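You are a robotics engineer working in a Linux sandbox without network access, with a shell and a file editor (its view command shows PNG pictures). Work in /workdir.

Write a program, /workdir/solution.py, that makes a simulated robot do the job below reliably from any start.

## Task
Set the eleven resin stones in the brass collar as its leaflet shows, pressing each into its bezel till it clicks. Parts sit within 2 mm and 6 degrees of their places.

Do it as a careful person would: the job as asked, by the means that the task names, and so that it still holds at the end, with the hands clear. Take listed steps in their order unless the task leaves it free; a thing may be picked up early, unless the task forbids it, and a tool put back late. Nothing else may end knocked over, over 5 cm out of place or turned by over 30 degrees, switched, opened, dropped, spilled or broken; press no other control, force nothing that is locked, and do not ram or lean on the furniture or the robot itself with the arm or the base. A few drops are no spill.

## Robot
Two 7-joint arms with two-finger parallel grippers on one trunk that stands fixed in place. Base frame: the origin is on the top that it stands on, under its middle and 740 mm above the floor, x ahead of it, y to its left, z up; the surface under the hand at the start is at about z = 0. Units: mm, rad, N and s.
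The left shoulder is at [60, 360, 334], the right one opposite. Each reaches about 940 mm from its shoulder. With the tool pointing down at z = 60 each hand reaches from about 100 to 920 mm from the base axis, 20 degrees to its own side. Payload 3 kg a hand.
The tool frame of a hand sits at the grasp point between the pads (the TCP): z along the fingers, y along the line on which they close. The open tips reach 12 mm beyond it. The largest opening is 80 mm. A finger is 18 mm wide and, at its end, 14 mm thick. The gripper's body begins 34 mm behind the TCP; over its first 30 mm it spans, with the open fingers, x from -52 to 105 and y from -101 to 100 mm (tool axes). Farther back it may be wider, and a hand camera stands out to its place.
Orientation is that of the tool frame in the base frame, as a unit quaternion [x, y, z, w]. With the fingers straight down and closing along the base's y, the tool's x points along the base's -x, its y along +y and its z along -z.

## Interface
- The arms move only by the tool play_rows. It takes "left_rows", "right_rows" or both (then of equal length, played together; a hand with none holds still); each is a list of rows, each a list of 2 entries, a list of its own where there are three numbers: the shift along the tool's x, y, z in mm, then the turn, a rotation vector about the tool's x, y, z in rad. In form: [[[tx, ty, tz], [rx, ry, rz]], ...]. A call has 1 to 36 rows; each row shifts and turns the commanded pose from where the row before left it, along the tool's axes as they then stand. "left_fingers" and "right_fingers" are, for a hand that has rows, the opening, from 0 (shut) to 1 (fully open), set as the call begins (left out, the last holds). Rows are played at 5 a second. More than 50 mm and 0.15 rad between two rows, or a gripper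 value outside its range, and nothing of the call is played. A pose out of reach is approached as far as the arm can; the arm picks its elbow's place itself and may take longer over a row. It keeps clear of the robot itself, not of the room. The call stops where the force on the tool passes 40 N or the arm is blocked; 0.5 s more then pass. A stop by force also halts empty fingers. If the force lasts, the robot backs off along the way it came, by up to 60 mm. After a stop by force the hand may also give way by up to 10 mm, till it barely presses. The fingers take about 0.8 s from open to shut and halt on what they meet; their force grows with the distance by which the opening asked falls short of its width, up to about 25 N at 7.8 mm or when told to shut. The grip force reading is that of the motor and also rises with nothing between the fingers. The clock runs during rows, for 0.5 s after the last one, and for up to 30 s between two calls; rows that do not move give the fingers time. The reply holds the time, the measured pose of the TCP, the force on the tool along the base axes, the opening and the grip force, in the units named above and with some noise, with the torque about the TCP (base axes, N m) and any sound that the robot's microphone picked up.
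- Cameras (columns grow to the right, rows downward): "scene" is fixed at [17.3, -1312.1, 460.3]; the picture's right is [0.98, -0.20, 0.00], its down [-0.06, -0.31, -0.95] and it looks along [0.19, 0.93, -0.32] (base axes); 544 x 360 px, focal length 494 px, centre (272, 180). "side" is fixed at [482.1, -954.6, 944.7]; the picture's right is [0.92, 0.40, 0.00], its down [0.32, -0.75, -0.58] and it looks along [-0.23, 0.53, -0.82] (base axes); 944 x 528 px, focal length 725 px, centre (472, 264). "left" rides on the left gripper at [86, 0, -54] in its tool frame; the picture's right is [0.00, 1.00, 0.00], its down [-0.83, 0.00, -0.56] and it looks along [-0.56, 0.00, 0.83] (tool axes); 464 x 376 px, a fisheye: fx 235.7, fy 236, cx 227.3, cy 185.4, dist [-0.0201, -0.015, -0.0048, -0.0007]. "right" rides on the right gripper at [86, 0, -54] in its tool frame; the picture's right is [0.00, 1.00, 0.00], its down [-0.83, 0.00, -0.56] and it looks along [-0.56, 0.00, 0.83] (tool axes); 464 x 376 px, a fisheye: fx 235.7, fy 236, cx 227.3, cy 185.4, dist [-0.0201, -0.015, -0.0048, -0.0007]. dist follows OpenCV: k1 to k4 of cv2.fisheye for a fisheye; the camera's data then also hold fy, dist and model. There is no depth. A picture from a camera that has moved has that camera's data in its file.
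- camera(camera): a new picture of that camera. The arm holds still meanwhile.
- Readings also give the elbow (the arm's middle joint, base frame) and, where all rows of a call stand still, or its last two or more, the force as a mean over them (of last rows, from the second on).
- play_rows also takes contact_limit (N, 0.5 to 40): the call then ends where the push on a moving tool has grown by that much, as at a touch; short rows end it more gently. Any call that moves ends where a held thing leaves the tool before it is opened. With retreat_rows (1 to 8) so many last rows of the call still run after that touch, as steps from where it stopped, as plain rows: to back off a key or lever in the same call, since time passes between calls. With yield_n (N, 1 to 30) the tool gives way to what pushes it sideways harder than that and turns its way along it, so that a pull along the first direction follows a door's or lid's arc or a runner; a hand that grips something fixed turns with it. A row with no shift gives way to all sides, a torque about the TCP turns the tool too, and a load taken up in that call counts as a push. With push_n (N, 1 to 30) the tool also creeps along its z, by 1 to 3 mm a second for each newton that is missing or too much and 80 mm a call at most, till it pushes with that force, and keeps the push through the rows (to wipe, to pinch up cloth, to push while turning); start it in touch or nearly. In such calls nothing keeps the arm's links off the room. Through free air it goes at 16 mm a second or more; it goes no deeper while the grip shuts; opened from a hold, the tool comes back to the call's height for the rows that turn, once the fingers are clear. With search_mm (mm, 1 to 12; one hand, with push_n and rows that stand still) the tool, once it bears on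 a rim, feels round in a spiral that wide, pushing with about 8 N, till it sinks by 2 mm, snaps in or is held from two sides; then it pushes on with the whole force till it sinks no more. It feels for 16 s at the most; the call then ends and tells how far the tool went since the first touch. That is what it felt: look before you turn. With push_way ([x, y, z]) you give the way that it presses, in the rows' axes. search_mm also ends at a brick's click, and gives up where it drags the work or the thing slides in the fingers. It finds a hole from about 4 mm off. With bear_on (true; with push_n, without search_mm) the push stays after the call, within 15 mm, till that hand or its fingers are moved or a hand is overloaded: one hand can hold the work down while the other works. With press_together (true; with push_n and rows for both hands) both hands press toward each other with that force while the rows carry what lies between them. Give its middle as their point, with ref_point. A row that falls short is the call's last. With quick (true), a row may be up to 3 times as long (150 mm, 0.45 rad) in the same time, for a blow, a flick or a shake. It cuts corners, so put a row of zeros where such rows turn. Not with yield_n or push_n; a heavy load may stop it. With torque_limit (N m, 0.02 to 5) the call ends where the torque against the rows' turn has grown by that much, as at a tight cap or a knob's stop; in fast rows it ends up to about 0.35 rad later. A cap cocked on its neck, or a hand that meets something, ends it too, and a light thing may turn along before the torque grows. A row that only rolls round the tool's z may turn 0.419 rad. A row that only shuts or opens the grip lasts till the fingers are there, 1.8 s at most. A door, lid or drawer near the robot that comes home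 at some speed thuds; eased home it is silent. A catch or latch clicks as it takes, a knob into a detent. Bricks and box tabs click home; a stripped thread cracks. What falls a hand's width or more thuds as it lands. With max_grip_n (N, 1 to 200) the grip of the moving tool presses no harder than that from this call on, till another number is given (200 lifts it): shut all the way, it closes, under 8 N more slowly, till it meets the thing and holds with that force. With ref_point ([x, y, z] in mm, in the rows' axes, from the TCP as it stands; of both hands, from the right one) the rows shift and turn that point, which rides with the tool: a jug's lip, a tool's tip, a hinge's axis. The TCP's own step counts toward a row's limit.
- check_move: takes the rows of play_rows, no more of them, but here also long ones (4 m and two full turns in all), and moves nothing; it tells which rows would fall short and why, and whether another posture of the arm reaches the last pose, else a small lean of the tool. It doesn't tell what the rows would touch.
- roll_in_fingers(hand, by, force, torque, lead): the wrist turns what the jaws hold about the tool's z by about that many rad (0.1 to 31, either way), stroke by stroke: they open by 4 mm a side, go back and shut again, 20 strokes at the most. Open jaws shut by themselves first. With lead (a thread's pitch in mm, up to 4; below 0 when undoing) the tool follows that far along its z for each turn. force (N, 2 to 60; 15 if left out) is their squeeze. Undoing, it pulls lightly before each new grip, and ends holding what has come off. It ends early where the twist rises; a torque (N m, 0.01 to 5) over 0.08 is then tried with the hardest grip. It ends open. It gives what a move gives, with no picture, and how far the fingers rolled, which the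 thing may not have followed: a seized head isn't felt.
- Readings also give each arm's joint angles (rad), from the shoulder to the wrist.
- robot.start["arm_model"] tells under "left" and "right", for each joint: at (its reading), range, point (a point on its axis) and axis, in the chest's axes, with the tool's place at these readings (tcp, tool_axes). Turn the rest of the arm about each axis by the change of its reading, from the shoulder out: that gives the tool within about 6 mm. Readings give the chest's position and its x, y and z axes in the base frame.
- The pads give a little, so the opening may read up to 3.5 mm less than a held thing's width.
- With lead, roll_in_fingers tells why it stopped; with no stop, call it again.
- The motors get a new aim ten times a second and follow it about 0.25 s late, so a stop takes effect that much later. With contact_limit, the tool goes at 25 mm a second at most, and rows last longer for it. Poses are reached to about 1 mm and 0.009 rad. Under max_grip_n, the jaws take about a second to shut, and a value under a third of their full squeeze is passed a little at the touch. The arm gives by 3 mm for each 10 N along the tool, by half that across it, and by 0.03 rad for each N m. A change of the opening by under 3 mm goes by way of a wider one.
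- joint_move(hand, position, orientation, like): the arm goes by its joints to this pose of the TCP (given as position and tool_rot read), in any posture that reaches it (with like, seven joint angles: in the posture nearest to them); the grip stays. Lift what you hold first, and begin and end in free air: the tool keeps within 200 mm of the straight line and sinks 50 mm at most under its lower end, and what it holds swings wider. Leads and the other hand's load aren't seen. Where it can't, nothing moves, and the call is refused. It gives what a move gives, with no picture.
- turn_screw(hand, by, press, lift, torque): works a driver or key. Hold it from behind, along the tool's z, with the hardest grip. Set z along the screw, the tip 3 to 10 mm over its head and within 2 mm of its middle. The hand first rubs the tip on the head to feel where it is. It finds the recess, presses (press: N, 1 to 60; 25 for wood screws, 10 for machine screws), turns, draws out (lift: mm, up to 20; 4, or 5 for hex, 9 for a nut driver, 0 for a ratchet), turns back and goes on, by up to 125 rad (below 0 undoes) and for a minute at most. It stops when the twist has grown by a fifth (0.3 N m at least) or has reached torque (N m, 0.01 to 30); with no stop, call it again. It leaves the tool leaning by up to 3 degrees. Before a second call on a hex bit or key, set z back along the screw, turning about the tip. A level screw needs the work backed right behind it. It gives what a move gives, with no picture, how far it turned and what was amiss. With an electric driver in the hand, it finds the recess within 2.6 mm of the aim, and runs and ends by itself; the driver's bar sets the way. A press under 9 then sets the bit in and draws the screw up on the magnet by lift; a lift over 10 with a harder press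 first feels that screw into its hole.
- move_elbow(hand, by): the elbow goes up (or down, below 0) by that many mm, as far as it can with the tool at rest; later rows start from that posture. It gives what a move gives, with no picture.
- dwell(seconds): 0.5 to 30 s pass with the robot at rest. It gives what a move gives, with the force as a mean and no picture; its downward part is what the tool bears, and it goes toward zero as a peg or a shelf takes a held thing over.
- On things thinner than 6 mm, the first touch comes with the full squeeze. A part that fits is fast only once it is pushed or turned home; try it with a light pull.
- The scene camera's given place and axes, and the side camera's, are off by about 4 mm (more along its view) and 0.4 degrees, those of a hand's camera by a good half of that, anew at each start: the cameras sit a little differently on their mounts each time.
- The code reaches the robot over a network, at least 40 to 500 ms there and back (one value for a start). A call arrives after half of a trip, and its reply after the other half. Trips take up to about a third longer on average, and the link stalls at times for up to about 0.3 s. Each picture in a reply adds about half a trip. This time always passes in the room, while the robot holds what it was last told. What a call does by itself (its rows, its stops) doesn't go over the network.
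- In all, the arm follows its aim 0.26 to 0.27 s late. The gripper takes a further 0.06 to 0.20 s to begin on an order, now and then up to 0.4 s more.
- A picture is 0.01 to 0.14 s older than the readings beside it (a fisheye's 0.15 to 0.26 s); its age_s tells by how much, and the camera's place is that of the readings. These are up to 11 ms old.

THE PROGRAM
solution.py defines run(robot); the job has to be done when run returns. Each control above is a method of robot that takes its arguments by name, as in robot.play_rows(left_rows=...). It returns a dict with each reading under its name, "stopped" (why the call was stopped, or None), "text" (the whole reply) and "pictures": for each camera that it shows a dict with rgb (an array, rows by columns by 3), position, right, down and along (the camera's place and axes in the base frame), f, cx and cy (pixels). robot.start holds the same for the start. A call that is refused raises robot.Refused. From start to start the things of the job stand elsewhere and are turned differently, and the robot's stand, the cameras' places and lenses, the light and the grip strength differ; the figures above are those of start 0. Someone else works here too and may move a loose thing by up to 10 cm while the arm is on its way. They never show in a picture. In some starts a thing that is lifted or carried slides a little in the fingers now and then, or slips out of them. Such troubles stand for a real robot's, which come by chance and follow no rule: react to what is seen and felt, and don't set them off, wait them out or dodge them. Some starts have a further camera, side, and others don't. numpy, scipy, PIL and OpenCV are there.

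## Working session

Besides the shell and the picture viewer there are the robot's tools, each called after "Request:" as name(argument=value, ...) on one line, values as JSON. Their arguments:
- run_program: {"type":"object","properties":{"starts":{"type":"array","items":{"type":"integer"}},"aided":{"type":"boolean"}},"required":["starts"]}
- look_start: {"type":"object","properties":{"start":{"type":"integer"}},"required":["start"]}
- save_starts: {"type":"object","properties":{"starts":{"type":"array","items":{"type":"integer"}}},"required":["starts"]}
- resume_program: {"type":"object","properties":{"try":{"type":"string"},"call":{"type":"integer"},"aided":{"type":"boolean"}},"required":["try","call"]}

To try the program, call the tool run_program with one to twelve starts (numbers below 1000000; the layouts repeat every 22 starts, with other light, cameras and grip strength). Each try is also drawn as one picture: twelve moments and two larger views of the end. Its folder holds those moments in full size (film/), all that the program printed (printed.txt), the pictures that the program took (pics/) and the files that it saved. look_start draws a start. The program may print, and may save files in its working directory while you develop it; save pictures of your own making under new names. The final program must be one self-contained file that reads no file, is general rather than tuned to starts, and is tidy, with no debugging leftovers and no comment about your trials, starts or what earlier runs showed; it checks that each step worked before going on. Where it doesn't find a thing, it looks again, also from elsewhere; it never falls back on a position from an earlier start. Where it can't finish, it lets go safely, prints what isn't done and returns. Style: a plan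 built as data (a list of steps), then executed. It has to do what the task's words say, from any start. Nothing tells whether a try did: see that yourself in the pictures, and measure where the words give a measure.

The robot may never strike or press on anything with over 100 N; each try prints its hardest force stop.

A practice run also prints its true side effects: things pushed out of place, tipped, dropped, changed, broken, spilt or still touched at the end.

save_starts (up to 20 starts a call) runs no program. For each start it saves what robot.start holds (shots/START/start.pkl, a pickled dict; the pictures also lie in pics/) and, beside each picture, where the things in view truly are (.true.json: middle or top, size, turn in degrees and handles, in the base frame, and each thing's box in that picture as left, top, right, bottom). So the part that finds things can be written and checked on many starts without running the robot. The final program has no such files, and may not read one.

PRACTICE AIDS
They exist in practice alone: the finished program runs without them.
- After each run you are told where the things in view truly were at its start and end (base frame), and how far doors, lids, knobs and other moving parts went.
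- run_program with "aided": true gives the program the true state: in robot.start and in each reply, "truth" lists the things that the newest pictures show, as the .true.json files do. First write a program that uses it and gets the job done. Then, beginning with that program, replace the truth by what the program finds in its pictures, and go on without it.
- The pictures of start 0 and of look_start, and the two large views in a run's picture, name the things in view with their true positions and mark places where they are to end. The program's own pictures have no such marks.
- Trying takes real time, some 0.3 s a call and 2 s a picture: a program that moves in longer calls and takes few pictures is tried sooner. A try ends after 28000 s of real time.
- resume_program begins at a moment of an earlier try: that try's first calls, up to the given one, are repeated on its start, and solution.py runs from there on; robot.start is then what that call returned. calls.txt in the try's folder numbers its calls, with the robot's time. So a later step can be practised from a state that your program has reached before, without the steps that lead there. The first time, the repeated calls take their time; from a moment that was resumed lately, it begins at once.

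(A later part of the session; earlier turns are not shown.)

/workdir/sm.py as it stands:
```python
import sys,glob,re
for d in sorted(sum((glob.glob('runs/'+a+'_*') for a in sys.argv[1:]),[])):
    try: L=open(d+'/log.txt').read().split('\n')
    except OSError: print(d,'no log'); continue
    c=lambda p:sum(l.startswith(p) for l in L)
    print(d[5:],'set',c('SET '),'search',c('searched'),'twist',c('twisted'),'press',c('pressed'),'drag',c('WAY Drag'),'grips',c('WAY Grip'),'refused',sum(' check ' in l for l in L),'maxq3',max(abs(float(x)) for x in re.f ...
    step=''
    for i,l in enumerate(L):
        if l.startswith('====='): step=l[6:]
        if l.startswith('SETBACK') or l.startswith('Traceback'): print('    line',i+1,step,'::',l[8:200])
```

Request:
run_program(starts=[25,28,30,34,37,42], aided=true)

```text
start 25: the program ran to its end; ended at 532 s after 328 calls; force stops 0; side effects: none; picture: runs/024_start25/film.png
truly, at the start (base frame, mm): oval teal stone middle [411.0, -441.0, 6.0], turned -40.0 degrees; square orange stone middle [118.0, -78.0, 6.0], turned -72.0 degrees; square orange stone middle [170.0, -250.0, 6.0], turned -120.0 degrees; oval purple stone middle [352.0, -356.0, 6.0], turned -46.0 degrees; oval purple stone middle [202.0, -79.0, 6.0], turned -154.0 degrees; round red stone middle [167.0, -350.0, 6.0], turned -81.0 degrees; round red stone middle [365.0, -41.0, 6.0], turned -117.0 degrees; round blue stone middle [265.0, -45.0, 6.0], turned -80.0 degrees; round blue stone middle [195.0, -294.0, 6.0], turned -81.0 degrees; six-sided green stone middle [419.0, -5.0, 6.0], turned -98.0 degrees; six-sided green stone middle [284.0, 49.0, 6.0], turned -20.0 degrees; collar leaflet middle [586.0, -169.0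, 133.0], turned -91.0 degrees; comb bar middle [365.0, 150.0, 10.0], turned -90.0 degrees; clasp tin middle [290.0, -585.0, 9.0], turned -90.0 degrees; purple bead vial middle [290.0, -645.0, 23.0], turned -90.0 degrees; brass collar middle [358.0, -190.0, 23.0], turned -90.0 degrees
truly, at the end (base frame, mm): oval teal stone middle [322.0, -274.0, 34.0], turned 167.0 degrees; square orange stone middle [118.0, -78.0, 6.0], turned -72.0 degrees; square orange stone middle [283.0, -357.0, 6.0], turned -179.0 degrees; oval purple stone middle [352.0, -356.0, 6.0], turned -46.0 degrees; oval purple stone middle [361.0, 34.0, 6.0], turned -128.0 degrees; round red stone middle [282.0, -437.0, 6.0], turned -29.0 degrees; round red stone middle [365.0, -41.0, 6.0], turned -117.0 degrees; round blue stone middle [265.0, -45.0, 6.0], turned -80.0 degrees; round blue stone middle [323.0, -417.0, 6.0], turned -150.0 degrees; six-sided green stone middle [419.0, -5.0, 6.0], turned -98.0 degrees; six-sided green stone middle [284.0, 49.0, 6.0], turned -20.0 degrees; brass collar middle [358.0, -190.0, 23.0], turned -90.0 degrees; collar leaflet middle [586.0, -169.0, 133.0], turned -91.0 degrees; loom leaflet middle [614.0, 405.0, 133.0], turned -90.0 degrees; blue thread spool middle [475.0, 290.0, 18.0], turned -90.0 degrees; clasp tin middle [290.0, -585.0, 9.0], turned -90.0 degrees
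set the middle teal stone: the arm stopped 1 mm short (stopped in row 13 (right hand): the held thing left the tool; the commanded pose is now the measured one)
set the middle teal stone: the teal stone is not where it was
set the middle teal stone: the teal stone is not where it was
set the middle teal stone: the teal stone is not where it was
set the middle teal stone: the teal stone is not where it was
set the middle teal stone: the teal stone is not where it was
set the middle teal stone: the teal stone is not where it was
Not done: set the middle teal stone; set the left orange stone; set the right orange stone; set the left purple stone; set the right purple stone; set the left red stone; set the right red stone; set the left blue stone; set the right blue stone; set the left green stone; set the right green stone; make sure of the middle teal stone; make sure of the left orange stone; make sure of the right orange stone; make sure of the left purple stone; make sure of the right purple stone; make sure of the left red stone; make sure of the right red stone; make sure of the left blue stone; make sure of the right blue stone; make sure of the left green stone; make sure of the right green stone; check the collar

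start 28: the program ran to its end; ended at 693 s after 510 calls; force stops 0; side effects: none; picture: runs/024_start28/film.png
truly, at the start (base frame, mm): oval teal stone middle [362.0, -638.0, 6.0], turned -40.0 degrees; square orange stone middle [147.0, -230.0, 6.0], turned -84.0 degrees; square orange stone middle [309.0, -591.0, 6.0], turned -143.0 degrees; oval purple stone middle [334.0, -541.0, 6.0], turned -53.0 degrees; oval purple stone middle [248.0, -216.0, 6.0], turned -170.0 degrees; round red stone middle [205.0, -519.0, 6.0], turned -114.0 degrees; round red stone middle [402.0, -192.0, 6.0], turned -74.0 degrees; round blue stone middle [180.0, -349.0, 6.0], turned -100.0 degrees; round blue stone middle [179.0, -578.0, 6.0], turned -110.0 degrees; six-sided green stone middle [354.0, -236.0, 6.0], turned -63.0 degrees; six-sided green stone middle [290.0, -163.0, 6.0], turned -51.0 degrees; vial stopper middle [95.0, -814.0, 9.0], turned 90.0 degrees; orange bead vial middle [170.0, -785.0, 23.0], turned -90.0 degrees; vial stopper middle [95.0, -870.0, 9.0], turned 90.0 degrees; green bead vial middle [170.0, -845.0, 23.0], turned -90.0 degrees; teal bead vial middle [230.0, -785.0, 23.0], turned -90.0 degrees
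truly, at the end (base frame, mm): oval teal stone middle [301.0, -390.0, 30.0], turned -89.0 degrees; square orange stone middle [311.0, -353.0, 29.0], turned -180.0 degrees; square orange stone middle [311.0, -427.0, 29.0], turned -180.0 degrees; oval purple stone middle [333.0, -455.0, 30.0], turned 91.0 degrees; oval purple stone middle [333.0, -324.0, 30.0], turned 90.0 degrees; round red stone middle [364.0, -472.0, 30.0], turned -119.0 degrees; round red stone middle [363.0, -308.0, 30.0], turned -115.0 degrees; round blue stone middle [269.0, -411.0, 30.0], turned 99.0 degrees; round blue stone middle [269.0, -369.0, 30.0], turned -51.0 degrees; six-sided green stone middle [290.0, -325.0, 29.0], turned -151.0 degrees; six-sided green stone middle [290.0, -455.0, 29.0], turned -89.0 degrees; brass collar middle [358.0, -390.0, 23.0], turned -90.0 degrees; collar leaflet middle [591.0, -424.0, 133.0], turned -92.0 degrees; loom leaflet middle [614.0, 205.0, 133.0], turned -90.0 degrees; comb bar middle [365.0, -50.0, 10.0], turned -90.0 degrees; white bead pot middle [475.0, 263.0, 16.0], turned -90.0 degrees
All eleven stones are set.

start 30: the program ran to its end; ended at 955 s after 617 calls; force stops 0; side effects: none; picture: runs/024_start30/film.png
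truly, at the start (base frame, mm): oval teal stone middle [277.0, -625.0, 6.0], turned -56.0 degrees; square orange stone middle [148.0, -276.0, 6.0], turned -76.0 degrees; square orange stone middle [310.0, -580.0, 6.0], turned -109.0 degrees; oval purple stone middle [278.0, -538.0, 6.0], turned -12.0 degrees; oval purple stone middle [364.0, -245.0, 6.0], turned -114.0 degrees; round red stone middle [214.0, -462.0, 6.0], turned -93.0 degrees; round red stone middle [321.0, -235.0, 6.0], turned -106.0 degrees; round blue stone middle [185.0, -333.0, 6.0], turned -86.0 degrees; round blue stone middle [186.0, -575.0, 6.0], turned -80.0 degrees; six-sided green stone middle [394.0, -180.0, 6.0], turned -42.0 degrees; six-sided green stone middle [180.0, -193.0, 6.0], turned -52.0 degrees; blue thread spool middle [475.0, 90.0, 18.0], turned -90.0 degrees; comb bar middle [365.0, -50.0, 10.0], turned -90.0 degrees; warp roller middle [373.0, 10.0, 12.0], turned -90.0 degrees; vial stopper middle [95.0, -814.0, 9.0], turned 90.0 degrees; orange bead vial middle [170.0, -785.0, 23.0], turned -90.0 degrees
truly, at the end (base frame, mm): oval teal stone middle [263.0, -192.0, 19.0], turned -148.0 degrees; square orange stone middle [300.0, -181.0, 20.0], turned -148.0 degrees; square orange stone middle [310.0, -580.0, 6.0], turned -109.0 degrees; oval purple stone middle [278.0, -538.0, 6.0], turned -12.0 degrees; oval purple stone middle [356.0, -231.0, 6.0], turned -114.0 degrees; round red stone middle [214.0, -462.0, 6.0], turned -93.0 degrees; round red stone middle [321.0, -235.0, 6.0], turned -106.0 degrees; round blue stone middle [356.0, -166.0, 6.0], turned 155.0 degrees; round blue stone middle [186.0, -575.0, 6.0], turned -80.0 degrees; six-sided green stone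 middle [394.0, -180.0, 6.0], turned -42.0 degrees; six-sided green stone middle [180.0, -193.0, 6.0], turned -53.0 degrees; collar leaflet middle [589.0, -404.0, 133.0], turned -88.0 degrees; brass collar middle [295.0, -240.0, 22.0], turned -147.0 degrees; loom leaflet middle [614.0, 205.0, 133.0], turned -90.0 degrees; comb bar middle [365.0, -50.0, 10.0], turned -90.0 degrees; white bead pot middle [475.0, 263.0, 16.0], turned -90.0 degrees
set the left orange stone: the left orange stone did not click
set the left orange stone: the fingers met something beside the orange stone
recover: stones not in sight: blue
set the left orange stone: the fingers met something beside the orange stone
recover: stones not in sight: blue
set the left orange stone: the fingers met something beside the orange stone
recover: stones not in sight: blue
set the left orange stone: the fingers met something beside the orange stone
recover: stones not in sight: blue
set the left orange stone: the fingers met something beside the orange stone
recover: stones not in sight: blue
set the left orange stone: the fingers met something beside the orange stone
recover: stones not in sight: blue
Not done: set the left orange stone; set the right orange stone; set the left purple stone; set the right purple stone; set the left red stone; set the right red stone; set the left blue stone; set the right blue stone; set the left green stone; set the right green stone; make sure of the middle teal stone; make sure of the left orange stone; make sure of the right orange stone; make sure of the left purple stone; make sure of the right purple stone; make sure of the left red stone; make sure of the right red stone; make sure of the left blue stone; make sure of the right blue stone; make sure of the left green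 stone; make sure of the right green stone; check the collar

start 34: the program ran to its end; ended at 836 s after 598 calls; force stops 0; side effects: none; picture: runs/024_start34/film.png
truly, at the start (base frame, mm): oval teal stone middle [178.0, -612.0, 6.0], turned -9.0 degrees; square orange stone middle [177.0, -351.0, 6.0], turned -55.0 degrees; square orange stone middle [216.0, -497.0, 6.0], turned -163.0 degrees; oval purple stone middle [348.0, -559.0, 6.0], turned -60.0 degrees; oval purple stone middle [116.0, -207.0, 6.0], turned -154.0 degrees; round red stone middle [159.0, -537.0, 6.0], turned -73.0 degrees; round red stone middle [470.0, -174.0, 6.0], turned -110.0 degrees; round blue stone middle [319.0, -204.0, 6.0], turned -87.0 degrees; round blue stone middle [305.0, -657.0, 6.0], turned -100.0 degrees; six-sided green stone middle [363.0, -240.0, 6.0], turned -76.0 degrees; six-sided green stone middle [278.0, -172.0, 6.0], turned -18.0 degrees; vial stopper middle [95.0, -814.0, 9.0], turned 90.0 degrees; orange bead vial middle [170.0, -785.0, 23.0], turned -90.0 degrees; green bead vial middle [170.0, -845.0, 23.0], turned -90.0 degrees; vial stopper middle [95.0, -870.0, 9.0], turned 90.0 degrees; blue thread spool middle [475.0, 90.0, 18.0], turned -90.0 degrees
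truly, at the end (base frame, mm): oval teal stone middle [300.0, -391.0, 30.0], turned 88.0 degrees; square orange stone middle [311.0, -428.0, 29.0], turned -178.0 degrees; square orange stone middle [314.0, -363.0, 32.0], turned 85.0 degrees; oval purple stone middle [331.0, -325.0, 30.0], turned -88.0 degrees; oval purple stone middle [333.0, -456.0, 30.0], turned 90.0 degrees; round red stone middle [364.0, -472.0, 30.0], turned -53.0 degrees; round red stone middle [361.0, -308.0, 30.0], turned -9.0 degrees; round blue stone middle [268.0, -370.0, 30.0], turned -119.0 degrees; round blue stone middle [269.0, -413.0, 30.0], turned -159.0 degrees; six-sided green stone middle [288.0, -327.0, 29.0], turned 150.0 degrees; six-sided green stone middle [291.0, -456.0, 29.0], turned -29.0 degrees; brass collar middle [357.0, -390.0, 23.0], turned -89.0 degrees; collar leaflet middle [604.0, -365.0, 133.0], turned -89.0 degrees; loom leaflet middle [614.0, 205.0, 133.0], turned -90.0 degrees; comb bar middle [365.0, -50.0, 10.0], turned -90.0 degrees; white bead pot middle [475.0, 263.0, 16.0], turned -90.0 degrees
set the left orange stone: the left orange stone did not click
check the collar: the left orange stone does not show in its bezel
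check the collar: the left orange stone does not show in its bezel
Not done: check the collar

start 37: the program ran to its end; ended at 768 s after 523 calls; force stops 0; side effects: none; picture: runs/024_start37/film.png
truly, at the start (base frame, mm): oval teal stone middle [162.0, -603.0, 6.0], turned -42.0 degrees; square orange stone middle [141.0, -225.0, 6.0], turned -45.0 degrees; square orange stone middle [301.0, -570.0, 6.0], turned -142.0 degrees; oval purple stone middle [363.0, -560.0, 6.0], turned -35.0 degrees; oval purple stone middle [197.0, -177.0, 6.0], turned -129.0 degrees; round red stone middle [221.0, -521.0, 6.0], turned -127.0 degrees; round red stone middle [257.0, -187.0, 6.0], turned -71.0 degrees; round blue stone middle [167.0, -337.0, 6.0], turned -88.0 degrees; round blue stone middle [270.0, -624.0, 6.0], turned -117.0 degrees; six-sided green stone middle [395.0, -252.0, 6.0], turned -90.0 degrees; six-sided green stone middle [352.0, -206.0, 6.0], turned -19.0 degrees; blue thread spool middle [475.0, 90.0, 18.0], turned -90.0 degrees; warp roller middle [373.0, 10.0, 12.0], turned -90.0 degrees; comb bar middle [365.0, -50.0, 10.0], turned -90.0 degrees; red bead pot middle [475.0, 147.0, 16.0], turned -90.0 degrees; vial stopper middle [95.0, -814.0, 9.0], turned 90.0 degrees
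truly, at the end (base frame, mm): oval teal stone middle [301.0, -388.0, 30.0], turned 90.0 degrees; square orange stone middle [312.0, -352.0, 29.0], turned -90.0 degrees; square orange stone middle [311.0, -425.0, 29.0], turned -179.0 degrees; oval purple stone middle [332.0, -454.0, 30.0], turned 91.0 degrees; oval purple stone middle [334.0, -323.0, 30.0], turned -93.0 degrees; round red stone middle [363.0, -471.0, 30.0], turned -160.0 degrees; round red stone middle [364.0, -307.0, 30.0], turned -113.0 degrees; round blue stone middle [269.0, -367.0, 30.0], turned -77.0 degrees; round blue stone middle [269.0, -409.0, 30.0], turned -69.0 degrees; six-sided green stone middle [291.0, -323.0, 29.0], turned 149.0 degrees; six-sided green stone middle [290.0, -453.0, 29.0], turned -30.0 degrees; brass collar middle [358.0, -389.0, 23.0], turned -90.0 degrees; collar leaflet middle [583.0, -419.0, 133.0], turned -89.0 degrees; loom leaflet middle [614.0, 205.0, 133.0], turned -90.0 degrees; comb bar middle [365.0, -50.0, 10.0], turned -90.0 degrees; white bead pot middle [475.0, 263.0, 16.0], turned -90.0 degrees
All eleven stones are set.

start 42: the program ran to its end; ended at 753 s after 527 calls; force stops 0; side effects: none; picture: runs/024_start42/film.png
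truly, at the start (base frame, mm): oval teal stone middle [278.0, -441.0, 6.0], turned -12.0 degrees; square orange stone middle [199.0, 0.0, 6.0], turned -88.0 degrees; square orange stone middle [171.0, -270.0, 6.0], turned -140.0 degrees; oval purple stone middle [428.0, -377.0, 6.0], turned -57.0 degrees; oval purple stone middle [200.0, 63.0, 6.0], turned -142.0 degrees; round red stone middle [224.0, -338.0, 6.0], turned -112.0 degrees; round red stone middle [370.0, 26.0, 6.0], turned -110.0 degrees; round blue stone middle [295.0, -18.0, 6.0], turned -75.0 degrees; round blue stone middle [328.0, -415.0, 6.0], turned -120.0 degrees; six-sided green stone middle [356.0, -35.0, 6.0], turned -111.0 degrees; six-sided green stone middle [175.0, -54.0, 6.0], turned -71.0 degrees; collar leaflet middle [598.0, -201.0, 133.0], turned -91.0 degrees; clasp tin middle [290.0, -585.0, 9.0], turned -90.0 degrees; purple bead vial middle [290.0, -645.0, 23.0], turned -90.0 degrees; teal bead vial middle [230.0, -585.0, 23.0], turned -90.0 degrees; white elastic reel middle [230.0, -645.0, 15.0], turned -90.0 degrees
truly, at the end (base frame, mm): oval teal stone middle [301.0, -188.0, 30.0], turned -91.0 degrees; square orange stone middle [311.0, -152.0, 29.0], turned -91.0 degrees; square orange stone middle [311.0, -225.0, 29.0], turned -91.0 degrees; oval purple stone middle [332.0, -254.0, 30.0], turned -89.0 degrees; oval purple stone middle [333.0, -123.0, 30.0], turned 88.0 degrees; round red stone middle [362.0, -271.0, 30.0], turned -119.0 degrees; round red stone middle [364.0, -107.0, 30.0], turned -123.0 degrees; round blue stone middle [269.0, -167.0, 30.0], turned -117.0 degrees; round blue stone middle [268.0, -209.0, 30.0], turned -91.0 degrees; six-sided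 green stone middle [291.0, -123.0, 29.0], turned -91.0 degrees; six-sided green stone middle [289.0, -253.0, 29.0], turned -91.0 degrees; brass collar middle [358.0, -189.0, 23.0], turned -91.0 degrees; collar leaflet middle [598.0, -201.0, 133.0], turned -91.0 degrees; loom leaflet middle [614.0, 405.0, 133.0], turned -90.0 degrees; blue thread spool middle [475.0, 290.0, 18.0], turned -90.0 degrees; clasp tin middle [290.0, -585.0, 9.0], turned -90.0 degrees
All eleven stones are set.
```

```bash
cd /workdir && python sm.py 024; n=$(grep -n "SETBACK" runs/024_start30/log.txt | head -1 | cut -d: -f1); sed -n "$((n-42)),$((n+75))p" runs/024_start30/log.txt | cut -c1-250
```

```text
024_start25 set 0 search 0 twist 0 press 0 drag 2 grips 6 refused 0 maxq3 0.5 real time 375
    line 250 set the middle teal stone 0 :: the arm stopped 1 mm short (stopped in row 13 (right hand): the held thing left the tool; the commanded pose is now the measured one)
    line 269 set the middle teal stone 1 :: the teal stone is not where it was
    line 288 set the middle teal stone 2 :: the teal stone is not where it was
    line 307 set the middle teal stone 3 :: the teal stone is not where it was
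    line 326 set the middle teal stone 4 :: the teal stone is not where it was
    line 345 set the middle teal stone 5 :: the teal stone is not where it was
    line 369 set the middle teal stone 6 :: the teal stone is not where it was
024_start28 set 11 search 2 twist 0 press 11 drag 1 grips 14 refused 1 maxq3 0.6 real time 499
024_start30 set 1 search 1 twist 0 press 1 drag 3 grips 11 refused 0 maxq3 0.5 real time 689
    line 248 set the left orange stone 0 :: the left orange stone did not click
    line 299 set the left orange stone 1 :: the fingers met something beside the orange stone
    line 354 set the left orange stone 1 :: stones not in sight: blue
    line 370 set the left orange stone 2 :: the fingers met something beside the orange stone
    line 425 set the left orange stone 2 :: stones not in sight: blue
    line 440 set the left orange stone 3 :: the fingers met something beside the orange stone
    line 495 set the left orange stone 3 :: stones not in sight: blue
    line 511 set the left orange stone 4 :: the fingers met something beside the orange stone
    line 566 set the left orange stone 4 :: stones not in sight: blue
    line 581 set the left orange stone 5 :: the fingers met something beside the orange stone
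    line 636 set the left orange stone 5 :: stones not in sight: blue
    line 652 set the left orange stone 6 :: the fingers met something beside the orange stone
    line 707 set the left orange stone 6 :: stones not in sight: blue
024_start34 set 11 search 1 twist 0 press 12 drag 3 grips 15 refused 2 maxq3 0.9 real time 613
    line 254 set the left orange stone 0 :: the left orange stone did not click
    line 737 check the collar 0 :: the left orange stone does not show in its bezel
    line 758 check the collar 1 :: the left orange stone does not show in its bezel
024_start37 set 11 search 2 twist 0 press 11 drag 4 grips 12 refused 1 maxq3 0.8 real time 543
024_start42 set 11 search 8 twist 0 press 11 drag 1 grips 14 refused 1 maxq3 0.6 real time 525
SET middle teal
===== set the left orange stone 0
  #167 rows=10 fingers=0.33 t330 [ 304.1 -167.4   69.2   -0.6   25.     0.1] F[-0.3  0.5  0.1] g25.8 q3 0.3 
  #168 rows=1 t331 [ 304.2 -167.5   69.3   -0.6   25.     0.1] F[-0.3  0.   0. ] g25.8 q3 0.3 
  #169 picture 29
saw ['or[ 282.8 -166.5]1/1.00', 'gr[ 181.9 -194.2]40/0.85'] of 10
look orange [ 282.8 -166.5    1.3] minus truth [ 0.8 -0.5  1.3] -0.14 1.00
WAY Grip(turn=np.float64(0.0), pitch=25, lean=1.0, play=4.0, height=3.8, lowest=0.0)
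  #170 rows=3 t334 [ 288.4 -167.3   32.6    0.4   25.1    0.1] F[-0.3  0.  -0.1] g25.8 q3 0.3 
  #171 rows=2 t335 [ 289.1 -166.3   33.7    0.9   25.1    0.1] F[-0.6  0.4 -0.8] g25.8 q3 0.3 
  #172 rows=9 contact_limit=5 t338 [ 281.8 -165.1   20.2    0.9   25.1    0.1] F[-0.1 -0.7  0.6] g25.8 q3 0.3 
  #173 rows=2 t339 [ 282.5 -166.7   20.4    0.9   25.1    0.1] F[-0.4  0.  -0.4] g25.8 q3 0.3 
  #174 rows=4 fingers=0.0 t341 [ 282.5 -166.7   20.4    0.9   25.1    0.1] F[ 0.2 -0.2  0.1] g16.9 q3 0.3 
  #175 rows=6 t343 [ 303.1 -165.8   65.5    0.9   25.1    0.1] F[ 0.3 -0.5  0.2] g16.9 q3 0.3 
  #177 rows=9 t347 [ 313.3 -354.7   68.    -0.1   24.8   -0.2] F[ 0.2 -0.4  0. ] g16.9 q3 -0.0 
  #178 rows=3 t348 [ 312.4 -354.4   50.9   -0.1   24.8   -0.2] F[-0.6  0.1  0.1] g16.9 q3 -0.0 
  #179 rows=1 t349 [ 312.4 -354.4   51.    -0.1   24.8   -0.2] F[ 0.2 -0.  -0.6] g16.9 q3 -0.0 
  #180 picture 30
collar [ 302.7 -391.2    1.3] 0.02 189.00
held [ 1. -0.  0.] 0.92
expected orange [ 312.8 -354.5   31.9] minus truth [0.8 0.5 0.9] -0.06 1.00
seen orange [ 313.7 -354.5   31.9] minus truth [1.7 0.5 0.9] -0.06 0.92
  #181 rows=2 t351 [ 311.6 -354.8   48.4   -0.1   25.2    0.3] F[-0.3  0.3 -0.1] g16.9 q3 -0.0 
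  #182 rows=15 contact_limit=4 t354 [ 312.5 -354.9   44.6   -0.1   25.2    0.3] F[0.1 1.8 0.7] g16.9 q3 -0.0 stopped in row 10 (right hand): the force on the tool changed by as much as was asked; the commanded pose now lies on the row's li
touch [ 0.5 -0.5  1.2] False
  #183 rows=4 push_n=14 search_mm=2.5 t356 [ 312.  -354.7   43.6    0.4   25.1    0.3] F[-1.6  1.7  9.1] g16.9 q3 -0.0 the right tool went since the first touch: [-0.6, 0.5, -0.8] | heard: snap | stopped in row 4 (right hand): it sank and bears again
searched [-0.  -0.3  0.2] True
  #184 rows=4 push_n=10 t358 [ 312.  -354.7   43.6    0.4   25.2    0.3] F[-2.5  0.3  8.5] g16.9 q3 -0.0 
  #185 rows=4 fingers=0.26 t360 [ 312.  -354.6   43.6    0.4   25.2    0.3] F[-0.1  0.1  0.3] g20.6 q3 -0.0 heard: pop
  #186 rows=3 t362 [ 311.7 -354.7   63.7    0.4   25.1    0.3] F[ 0.6 -0.3  0.6] g20.6 q3 -0.0 
  #188 rows=5 t365 [ 368.2 -353.6   76.6    0.5   25.3   -0. ] F[ 0.6 -0.3  0.1] g20.6 q3 -0.0 
  #189 rows=1 t366 [ 368.2 -353.6   76.6    0.5   25.3   -0. ] F[ 0.2 -0.1 -0.1] g20.6 q3 -0.0 
  #190 picture 31
collar [ 301.6 -392.7    1.3] 0.70 330.00
seated orange [ 311.2 -355.8   24.3] minus truth [ 0.2 -0.8  1.3] 0.08 0.98
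off [-0.1 -0.   0. ] -0.62
  #192 rows=5 fingers=0.0 t369 [ 308.1 -356.6   66.7   -0.1   24.8   -0.1] F[-0.4  0.3 -0.1] g0.0 q3 -0.0 
  #193 rows=2 t370 [ 308.6 -355.2   55.     0.2   25.     0. ] F[ 1.5 -0.2 -0.4] g0.0 q3 -0.0 
  #194 rows=2 t371 [ 308.1 -356.1   57.6    0.2   25.     0. ] F[ 0.3 -0.2  0. ] g0.0 q3 -0.0 
  #195 rows=24 contact_limit=15 t376 [ 309.4 -356.2   50.2   -0.4   25.     0. ] F[-0.2 -0.7  1.1] g0.0 q3 -0.0 stopped in row 20 (right hand): the force on the tool changed by as much as was asked; the commanded pose now lies on the row's li
  #196 rows=3 t378 [ 308.5 -355.9   65.8   -0.4   25.     0. ] F[0.4 0.2 0.9] g0.0 q3 -0.0 
pressed left orange -0.80 False
SETBACK the left orange stone did not click
  #197 rows=4 fingers=0.05 t380 [ 308.5 -355.9   65.8   -0.4   25.     0. ] F[ 0.  -0.1  0.2] g3.9 q3 -0.0 
  #199 rows=11 t383 [ 369.4 -560.7  207.6    0.2   25.3    0.1] F[-0.2 -0.2  0.1] g3.9 q3 -0.3 
  #200 rows=1 t384 [ 369.4 -560.8  207.7    0.2   25.3    0.1] F[-0.1  0.  -0. ] g3.9 q3 -0.3 
  #201 picture 32
saw ['or[ 311.3 -356.7]2/1.00', 'or[ 311.2 -580.7]71/1.00', 'pu[ 279.1 -539.7]79/1.00', 're[ 214.9 -463.5]-0/1.00', 'bl[ 187.3 -576.1]11/1.00'] of 10
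  #203 rows=8 t389 [ 356.2 -392.2  205.6    0.1   24.7    0. ] F[-0.3  0.8 -0.2] g3.9 q3 -0.1 
  #204 rows=1 t390 [ 356.3 -392.3  205.6    0.1   24.7    0.1] F[ 0.1  0.2 -0.1] g3.9 q3 -0.1 
  #205 picture 33
saw ['pu[ 356.4 -232.3]158/1.00', 'pu[ 279.2 -540.2]78/1.00', 're[ 321.9 -236.9]24/1.00', 're[ 215.  -463.9]-4/1.00', 'or[ 311.4 -580.2]71/0.98', 'or[ 311.5 -356.6]-1/0.98', 'bl[ 187.7 -575.9]8/0.85'] of 10
  #207 rows=8 t394 [ 366.8 -220.   202.7    0.    25.2   -0.2] F[0.2 0.6 0.2] g3.9 q3 0.2 
  #208 rows=1 t395 [ 366.8 -220.   202.8    0.    25.2   -0.2] F[ 0.3  0.  -0.2] g3.9 q3 0.2 
  #209 picture 34
saw ['pu[ 356.7 -232.4]158/1.00', 're[ 322.  -236.9]2/1.00', 'bl[ 343.6 -147.6]-3/1.00', 'gr[ 394.9 -181.8]47/1.00', 'gr[ 182.1 -194.9]38/0.96', 'or[ 311.1 -355.2]-1/0.90'] of 10
===== set the left orange stone 1
  #211 rows=9 t399 [ 334.8 -354.5   95.1    1.1   25.1    0.1] F[ 0.1 -0.5 -0.2] g3.9 q3 0.0 
  #212 rows=1 t400 [ 334.9 -354.4   95.2    1.1   25.1    0.1] F[0.3 0.1 0.1] g3.9 q3 0.0 
  #213 picture 35
saw ['or[ 311.2 -355.7]1/1.00', 're[ 214.5 -464.4]5/1.00', 're[ 321.6 -237.7]-12/0.92'] of 10
look orange [ 311.2 -355.7   26.6] minus truth [ 0.2 -0.7  3.6] 0.57 1.00
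  #215 rows=15 fingers=0.3 t406 [ 310.1 -345.7   67.1   90.5   25.1    0. ] F[ 0.2  0.1 -0.2] g24.0 q3 0.1 
  #216 rows=1 t407 [ 310.2 -345.7   67.1   90.4   25.1    0. ] F[-0.1 -0.2  0.3] g24.0 q3 0.1 
  #217 picture 36
saw ['or[ 311.7 -356.3]1/0.98', 're[ 214.1 -464.3]-0/0.94'] of 10
look orange [ 311.7 -356.3   26.6] minus truth [ 0.7 -1.3  3.6] 0.75 0.98
WAY Grip(turn=np.float64(90.0), pitch=25, lean=1.0, play=3.0, height=3.0, lowest=0.0)
  #218 rows=2 t410 [ 312.6 -350.5   58.3   90.9   25.1   -0. ] F[-0.4 -0.8  0.6] g24.0 q3 0.1 
  #219 rows=9 contact_limit=5 t412 [ 311.7 -357.7   44.3   90.9   25.1   -0. ] F[-0.4  0.3  0.8] g24.0 q3 0.0 
  #220 rows=4 fingers=0.0 t414 [ 311.7 -357.7   44.3   90.9   25.1   -0. ] F[-0.1  0.1  0.2] g16.8 q3 0.0 
  #221 rows=3 t416 [ 310.8 -346.8   67.9   90.9   25.1   -0. ] F[ 0.6  0.2 -1.6] g16.8 q3 0.1 
  #223 rows=10 t420 [ 299.4 -171.9   63.9   38.1   25.    -0.2] F[-0.4  1.1 -1.4] g16.8 q3 0.3 
  #224 rows=1 t421 [ 299.4 -172.    63.9   38.1   25.    -0.2] F[-0.   0.2 -1.5] g16.8 q3 0.3 
  #225 picture 37
saw ['re[ 322.6 -236.7]-9/0.90', 'pu[ 357.  -232.1]160/0.85', 'gr[ 180.2 -194.8]44/0.67'] of 9
  #226 rows=4 t423 [ 287.8 -180.7   34.7   38.3   24.4   -0.2] F[ 1.7  3.5 14.5] g16.7 q3 0.3 
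  #227 rows=21 contact_limit=3 t425 [ 287.6 -180.6   35.    38.3   24.6    0.2] F[-0.3  1.2  2.6] g16.7 q3 0.3 stopped in row 2 (right hand): the force on the tool changed by as much as was asked; the commanded pose now lies on the row's lin
  #228 rows=4 fingers=0.3 t428 [ 287.6 -180.7   35.1   38.3   24.7    0.2] F[0.2 0.3 0.2] g23.5 q3 0.3 
  #229 rows=4 t429 [ 298.2 -173.5   65.8   38.3   24.7    0.2] F[ 0.   0.2 -0.1] g23.5 q3 0.3 
  #230 rows=1 t430 [ 298.1 -173.5   65.7   38.3   24.7    0.2] F[-0.  -0.1  0.4] g23.5 q3 0.3 
  #231 picture 38
saw ['or[ 294.5 -176.6]39/0.90', 're[ 322.5 -236.9]-5/0.88', 'gr[ 181.3 -194.4]37/0.88', 'te[ 255.6 -193.7]127/0.85', 'pu[ 356.9 -232.4]159/0.81'] of 11
look orange [ 294.5 -176.6    1.3] minus truth [  4.5   1.4 -13.7] 0.82 0.90
  #233 rows=4 fingers=0.33 t434 [ 311.4 -163.7   66.7   38.2   24.9   -0. ] F[ 0.2  0.1 -0.3] g25.9 q3 0.3 
  #234 rows=1 t435 [ 311.4 -163.7   66.8   38.2   24.9   -0. ] F[-0.1  0.1 -0.1] g25.9 q3 0.3 
  #235 picture 39
saw ['re[ 322.7 -237. ]2/0.98', 'te[ 254.3 -194.9]124/0.85', 'pu[ 357.3 -232.5]157/0.85', 'or[ 293.7 -177.5]40/0.83', 'gr[ 181.8 -194.5]37/0.75'] of 11
look orange [ 293.7 -177.5    1.3] minus truth [  3.7   0.5 -13.7] 1.58 0.83
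WAY Grip(turn=np.float64(90.0), pitch=25, lean=1.0, play=4.0, height=3.8, lowest=0.0)
  #236 rows=3 t437 [ 297.8 -175.    34.3   39.8   25.2   -0.2] F[0.2 0.8 1.3] g25.5 q3 0.3 
  #237 rows=2 t439 [ 298.2 -173.5   33.7   39.7   24.8   -0. ] F[-0.4 -0.4  3.5] g25.4 q3 0.3 
  #238 rows=9 contact_limit=5 t440 [ 298.7 -173.3   32.7   39.8   24.9    0. ] F[-0.5 -0.1  1.9] g25.5 q3 0.3 stopped in row 4 (right hand): the force on the tool changed by as much as was asked; the commanded pose now lies on the row's lin
SETBACK the fingers met something beside the orange stone
  #239 rows=4 fingers=0.37 t442 [ 298.9 -173.2   32.5   39.8   25.1    0.2] F[-0.2  0.2  2.9] g29.5 q3 0.3 
  #240 rows=5 t444 [ 310.4 -163.9   65.3   39.8   25.1    0.5] F[ 0.1  0.1 -0.4] g29.5 q3 0.3 
  #242 rows=16 t448 [ 365.3 -559.6  207.8   -0.4   25.    -0.1] F[-0.4 -0.6  0.5] g29.5 q3 -0.2 
  #243 rows=1 t450 [ 365.4 -559.4  207.8   -0.3   25.    -0.1] F[-0.3  0.  -0.1] g29.5 q3 -0.2 
  #244 picture 40
saw ['or[ 311.1 -580.7]72/1.00', 'pu[ 279.  -539.7]77/1.00', 're[ 214.6 -463.6]13/1.00', 'bl[ 187.2 -576.2]2/1.00'] of 13
  #246 rows=8 t454 [ 356.  -391.   204.4    0.    25.    -0.1] F[-0.   0.7 -0.1] g29.5 q3 0.0 
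  #247 rows=1 t455 [ 356.  -391.1  204.4    0.    25.    -0.1] F[-0.1  0.2 -0.3] g29.5 q3 0.0 
  #248 picture 41
saw ['te[ 255.2 -184.8]126/1.00', 'pu[ 356.6 -232.4]157/1.00', 'pu[ 279.6 -539.8]78/1.00', 're[ 322.2 -236.7]2/1.00', 're[ 215.3 -463.7]-5/1.00', 'or[ 311.8 -579.7]73/0.98', 'or[ 291.8 -167. ]42/0.98', 'bl[ 187.8 -575.6]11/0.94', 'gr[ 394.6 -181.8]47
  #250 rows=8 t459 [ 367.8 -219.   205.6    0.    25.    -0.1] F[0.3 0.8 0.1] g29.5 q3 0.2 
  #251 rows=1 t460 [ 367.9 -219.   205.6    0.    25.    -0.1] F[ 0.  -0.1  0.2] g29.5 q3 0.2 
  #252 picture 42
saw ['pu[ 356.9 -232.5]156/1.00', 're[ 322.3 -236.9]1/1.00', 'or[ 291.3 -177. ]39/0.98', 'te[ 254.6 -192.7]124/0.94', 'gr[ 181.2 -194.6]-13/0.90', 'gr[ 395.2 -181.8]49/0.71'] of 10
  #254 rows=7 t464 [ 427.6 -133.1  147.4    0.1   25.     0.2] F[ 0.6  0.2 -0.6] g29.5 q3 0.3 
  #255 rows=1 t465 [ 427.6 -133.2  147.4    0.1   25.     0.2] F[ 0.3 -0.2 -0.3] g29.5 q3 0.3 
  #256 picture 43
saw ['pu[ 356.6 -232.5]155/0.96', 're[ 321.9 -237.1]2/0.96', 'gr[ 395.7 -181. ]46/0.94', 'or[ 286.8 -181. ]35/0.81', 'te[ 253.1 -197.1]130/0.71'] of 10
  #258 rows=7 t469 [ 426.4 -260.2  145.9    0.1   25.1    0. ] F[-0.1 -0.4  0.1] g29.5 q3 0.2 
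  #259 rows=1 t470 [ 426.4 -260.2  145.8    0.1   25.1    0. ] F[ 0.2 -0.  -0.1] g29.5 q3 0.2 
  #260 picture 44
saw ['or[ 287.  -173.5]38/1.00', 'pu[ 356.8 -232.3]156/1.00', 're[ 322.1 -236.7]0/1.00', 'gr[ 395.4 -181.9]-12/0.85', 'te[ 250.5 -190.1]122/0.81'] of 10
  #262 rows=7 t474 [ 427.  -389.8  146.7    0.2   25.1    0. ] F[-0.4 -0.5 -0. ] g29.5 q3 0.0 
  #263 rows=1 t475 [ 427.  -389.8  146.7    0.1   25.1    0. ] F[-0.2 -0.2  0.3] g29.5 q3 0.0 
```

```bash
cd /workdir && n=$(grep -n "SETBACK" runs/024_start34/log.txt | head -1 | cut -d: -f1); sed -n "$((n-22)),$((n+92))p" runs/024_start34/log.txt | grep -v -E "^saw|rows=1 t" | cut -c1-210; grep -h -E "^pressed|heard: pop" runs/024_*/log.txt | cut -c1-120 | awk '{printf "%s; ", $0}' | sed 's/pressed //g; s/left /l/g; s/right /r/g'
```

```text
expected orange [ 313.6 -355.9   32.2] minus truth [1.6 0.1 1.2] 0.08 1.00
seen orange [ 314.1 -355.9   32.2] minus truth [2.1 0.1 1.2] 0.08 0.91
  #187 rows=2 t298 [ 311.8 -355.2   47.4    0.1   29.9    0.1] F[ 1.  -0.6 -0.6] g16.8 q3 0.2 
  #188 rows=2 t299 [ 313.1 -355.4   47.3    0.6   30.4   -0.1] F[-0.2  0.3  0.1] g16.8 q3 0.1 
  #189 rows=15 contact_limit=4 t301 [ 312.6 -354.8   42.7    0.4   29.8   -0. ] F[-0.3  1.6 -1.3] g16.8 q3 0.1 heard: snap | stopped in row 9 (right hand): the force on the tool changed by as much as was asked;
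touch [-0.   0.4  0.2] True
  #190 rows=4 push_n=10 t303 [ 312.7 -354.8   42.6    0.3   30.     0.1] F[-3.7  4.2 10.1] g16.8 q3 0.1 
  #191 rows=4 fingers=0.26 t305 [ 312.7 -354.7   42.6    0.4   29.8   -0. ] F[-0.2  0.2  0.1] g20.9 q3 0.1 heard: pop
  #192 rows=3 t306 [ 313.3 -356.4   63.1    0.4   29.7   -0.1] F[-0.4  0.7 -0.1] g20.9 q3 0.2 
  #194 rows=5 t308 [ 368.7 -353.8   75.6    0.4   25.    -0. ] F[ 0.5 -0.1 -0.1] g20.9 q3 0.2 
  #196 picture 31
collar [ 301.9 -392.4    1.2] 0.53 332.00
seated orange [ 311.6 -355.6   24.2] minus truth [ 0.6 -0.6  1.2] -0.32 0.98
off [-0.1 -0.1  0. ] 0.15
  #198 rows=5 fingers=0.0 t311 [ 309.2 -356.6   66.5    0.4   25.    -0. ] F[-0.6  0.2 -0.1] g0.0 q3 0.2 
  #199 rows=2 t312 [ 307.3 -354.8   57.4   -0.1   25.1   -0.1] F[-0.8  0.2  0.2] g0.0 q3 0.2 
  #200 rows=2 t313 [ 308.3 -354.5   56.5   -0.2   25.3    0.3] F[-0.4  0.6 -0.2] g0.0 q3 0.2 
  #201 rows=2 t314 [ 308.9 -355.9   56.4   -0.2   25.    -0. ] F[-0.4 -0.5  0.7] g0.0 q3 0.1 
  #202 rows=22 contact_limit=15 t319 [ 308.3 -356.1   50.3    0.4   25.    -0. ] F[ 0.2 -0.2  1.2] g0.0 q3 0.1 stopped in row 22 (right hand): the force on the tool changed by as much as was asked; the commande
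  #203 rows=3 t320 [ 308.4 -356.    65.6    0.4   25.    -0. ] F[ 0.4  0.7 -1.2] g0.0 q3 0.2 
pressed left orange -0.60 False
SETBACK the left orange stone did not click
  #204 rows=4 fingers=0.05 t322 [ 308.4 -356.    65.6    0.4   25.    -0. ] F[-0.1  0.   0.2] g3.9 q3 0.2 
  #206 rows=11 t325 [ 367.5 -561.5  206.9   -0.2   25.3   -0.1] F[-0.1 -0.2  0.5] g3.9 q3 -0.1 
  #208 picture 32
  #210 rows=8 t329 [ 356.3 -390.1  206.3    0.4   24.8   -0.1] F[-0.1  0.6  0.1] g3.9 q3 0.1 
  #212 picture 33
  #214 rows=8 t332 [ 367.  -221.3  204.6   -0.    25.     0.1] F[0.2 0.4 0.2] g3.9 q3 0.3 
  #216 picture 34
===== set the left orange stone 1
  #218 rows=9 t336 [ 334.6 -353.7   95.2    0.9   25.2   -0.2] F[ 0.1 -0.3 -0.5] g3.9 q3 0.1 
  #220 picture 35
look orange [ 311.1 -355.7   26.5] minus truth [ 0.1 -0.7  3.5] -0.57 1.00
  #222 rows=15 fingers=0.3 t342 [ 310.4 -346.    66.6   90.7   25.     0.3] F[0.  0.  0.1] g23.9 q3 0.2 
  #224 picture 36
look orange [ 311.6 -356.2   26.5] minus truth [ 0.6 -1.2  3.5] -0.63 0.96
WAY Grip(turn=np.float64(90.0), pitch=25, lean=1.0, play=3.0, height=3.0, lowest=0.0)
  #225 rows=2 t345 [ 312.3 -350.9   57.5   90.4   24.8   -0.1] F[-0.1 -0.2  0.4] g23.9 q3 0.2 
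  #226 rows=9 contact_limit=5 t347 [ 310.8 -356.9   44.5   90.4   24.8   -0.1] F[0.2 0.7 0.1] g23.9 q3 0.2 
  #227 rows=4 fingers=0.0 t349 [ 310.8 -356.9   44.6   90.4   24.7    0. ] F[-0.1 -0.2  0.2] g17.2 q3 0.2 
  #228 rows=3 t350 [ 309.5 -348.9   64.7   89.9   25.3    0.3] F[-1.5 -2.8 -1.1] g17.2 q3 0.2 heard: pop
  #230 rows=20 t355 [ 301.2 -569.1   66.1  -40.8   25.1    0.5] F[ 0.1 -0.2  0.1] g17.2 q3 -0.2 
  #232 picture 37
  #233 rows=4 t357 [ 285.  -557.2   29.5  -41.8   24.9   -0.2] F[-0.1  0.1  0.2] g17.2 q3 -0.1 
  #234 rows=14 contact_limit=3 t360 [ 282.8 -556.4   22.7  -41.3   24.9   -0.1] F[ 0.4  0.6 -0.1] g17.2 q3 -0.1 stopped in row 10 (right hand): the force on the tool changed by as much as was asked; the command
  #235 rows=4 fingers=0.3 t361 [ 282.8 -556.4   22.6  -41.3   24.9   -0.1] F[-0.  -0.4  0.1] g23.7 q3 -0.1 
  #236 rows=5 t363 [ 296.9 -569.2   65.7  -41.3   24.9   -0.1] F[0.3 0.2 0.9] g23.7 q3 -0.2 
  #238 picture 38
look orange [ 284.  -557.6    1.2] minus truth [ 1.  -0.6  1.2] -0.08 1.00
  #240 rows=4 fingers=0.33 t366 [ 299.9 -572.8   65.8  -43.1   25.1    0. ] F[-0.  -0.1  0. ] g25.9 q3 -0.2 
  #242 picture 39
look orange [ 284.2 -557.8    1.2] minus truth [ 1.2 -0.8  1.2] 0.47 1.00
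WAY Grip(turn=np.float64(90.0), pitch=25, lean=1.0, play=4.0, height=3.8, lowest=0.0)
  #243 rows=3 t368 [ 287.9 -561.    35.1  -42.6   25.1    0. ] F[ 0.8 -0.2 -0.6] g25.9 q3 -0.2 
  #244 rows=2 t369 [ 289.2 -562.2   33.7  -42.6   25.1    0. ] F[ 0.1 -0.4  0.3] g25.9 q3 -0.1 
  #245 rows=9 contact_limit=5 t372 [ 283.4 -557.4   19.8  -42.6   25.1    0. ] F[ 0.1  0.  -0.1] g25.9 q3 -0.1 
  #246 rows=4 fingers=0.0 t373 [ 283.5 -557.4   19.8  -42.1   25.1   -0. ] F[ 0.1  0.1 -0.1] g16.9 q3 -0.1 
  #247 rows=6 t375 [ 299.8 -572.5   66.3  -42.3   25.    -0. ] F[0.2 0.8 0.3] g16.9 q3 -0.2 
  #249 rows=10 t378 [ 310.9 -355.3   64.8    0.4   24.8   -0.1] F[-0.1  0.8 -0.3] g16.9 q3 0.2 
  #250 rows=3 t379 [ 312.  -354.8   52.1    0.4   25.1    0.1] F[-2.5  1.1  5. ] g16.9 q3 0.2 
  #252 picture 40
collar [ 301.9 -393.1    1.2] -0.89 30.00
held [ 0.6 -0.   0. ] 0.92
expected orange [ 313.1 -354.7   33.5] minus truth [1.1 0.3 0.5] 0.42 1.00
seen orange [ 313.7 -354.7   33.5] minus truth [1.7 0.3 0.5] 0.42 0.92
  #253 rows=2 t381 [ 312.2 -354.9   51.2    0.7   24.5   -0.2] F[ 1.6  0.7 15.8] g16.9 q3 0.2 
  #254 rows=2 t382 [ 311.6 -355.6   50.2    0.7   24.8    0. ] F[ 1.7  2.8 21.9] g16.9 q3 0.2 
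  #255 rows=2 t383 [ 311.6 -355.6   49.4    0.4   25.1   -0.1] F[ 1.3  2.3 29.2] g17.1 q3 0.2 
  #256 rows=2 t384 [ 311.9 -355.4   48.8    0.5   25.1   -0.1] F[ 3.8  5.  30.4] g17.4 q3 0.2 heard: snap
  #257 rows=17 contact_limit=4 t385 [ 312.4 -355.4   49.1    0.4   25.    -0.3] F[ 0.8 -0.2  3.8] g17.3 q3 0.2 stopped in row 3 (right hand): the force on the tool changed by as much as was asked; the commanded
touch [1.8 0.1 6.3] True
  #258 rows=4 push_n=10 t387 [ 313.  -355.6   48.6    0.4   25.1   -0.4] F[-1.3  0.7  9.6] g17.3 q3 0.2 
  #259 rows=4 fingers=0.26 t389 [ 313.2 -355.7   49.     0.4   25.1   -0.3] F[0.1 0.1 0.6] g21.0 q3 0.2 
  #260 rows=3 t390 [ 311.4 -354.6   63.3    0.4   25.    -0.3] F[-0.1  0.4 -0.2] g21.0 q3 0.2 
  #262 rows=5 t392 [ 368.9 -357.    74.4    0.4   25.1   -0.3] F[ 0.2 -0.   0.2] g21.0 q3 0.2 
  #264 picture 41
collar [ 299.2 -390.8    1.2] -1.63 92.00
seated orange [ 312.4 -355.9   24.2] minus truth [-0.6  1.1 -6.8] 1.47 0.48
off [ 2.  -1.5  0. ] 3.10
SET left orange
===== set the right orange stone 0
  #266 rows=9 fingers=0.33 t396 [ 376.1 -161.5   66.1  -44.6   25.1    0.2] F[ 0.2  0.6 -0.3] g26.0 q3 0.4 
  #268 picture 42
look orange [ 362.9 -147.3    1.2] minus truth [ 0.9 -1.3  1.2] 0.09 1.00
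WAY Grip(turn=np.float64(-90.0), pitch=25, lean=1.0, play=4.0, height=3.8, lowest=0.0)
  #269 rows=3 t399 [ 366.5 -150.7   35.   -45.1   24.9    0.2] F[-0.3 -0.6 -0.3] g26.0 q3 0.4 
  #270 rows=2 t400 [ 366.8 -151.6   34.   -45.    25.2   -0.3] F[0.1 0.5 0.4] g26.0 q3 0.4 
  #271 rows=9 contact_limit=5 t402 [ 363.3 -147.7   19.6  -45.1   25.1    0.2] F[-0.1  0.1  0.4] g26.0 q3 0.4 
  #272 rows=4 fingers=0.0 t404 [ 363.3 -147.7   19.6  -45.1   25.1    0.2] F[0.1 0.  0.2] g16.8 q3 0.4 
  #273 rows=6 t406 [ 378.3 -162.9   66.4  -45.1   25.1    0.2] F[-0.2 -0.6  0. ] g16.8 q3 0.4 
  #275 rows=11 t409 [ 311.2 -428.1   66.6  -91.1   24.7   -0.2] F[-0.5 -0.7  0.1] g16.8 q3 0.0 
  #276 rows=3 t410 [ 307.  -427.9   50.8  -91.8   25.     0.1] F[-0.1 -1.4  1.2] g16.8 q3 0.0 
  #278 picture 43
middle teal -1.40 True; lorange -1.00 True; rorange -0.60 True; lpurple -1.80 True; rpurple -1.30 True; lred -1.30 True; rred -1.60 True; lblue -2.10 True; rblue -1.50 True; lgreen -1.20 True; rgreen -0.80 True;   #185 rows=4 fingers=0.26 t360 [ 312.  -354.6   43.6    0.4   25.2    0.3] F[-0.1  0.1  0.3] g20.6 q3 -0.0 heard: pop; lorange -0.80 False;   #191 rows=4 fingers=0.26 t305 [ 312.7 -354.7   42.6    0.4   29.8   -0. ] F[-0.2  0.2  0.1] g20.9 q3 0.1 heard: pop; lorange -0.60 False;   #228 rows=3 t350 [ 309.5 -348.9   64.7   89.9   25.3    0.3] F[-1.5 -2.8 -1.1] g17.2 q3 0.2 heard: pop; middle teal -1.40 True; lorange 1.90 True; rorange -0.80 True; lpurple -1.20 True; rpurple -1.10 True; lred -1.50 True; rred -1.00 True; lblue -1.30 True; rblue -1.80 True; lgreen -0.60 True; rgreen -0.80 True; middle teal -1.30 True; lorange -0.80 True; rorange -0.90 True; lpurple -1.30 True; rpurple -1.40 True; lred -1.60 True; rred -1.80 True; lblue -1.50 True; rblue -1.50 True; lgreen -0.90 True; rgreen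 -0.90 True; middle teal -1.50 True; lorange -0.80 True; rorange -0.80 True; lpurple -1.20 True; rpurple -1.60 True; lred -1.20 True; rred -1.20 True; lblue -1.70 True; rblue -1.50 True; lgreen -1.00 True; rgreen -0.80 True; 
```

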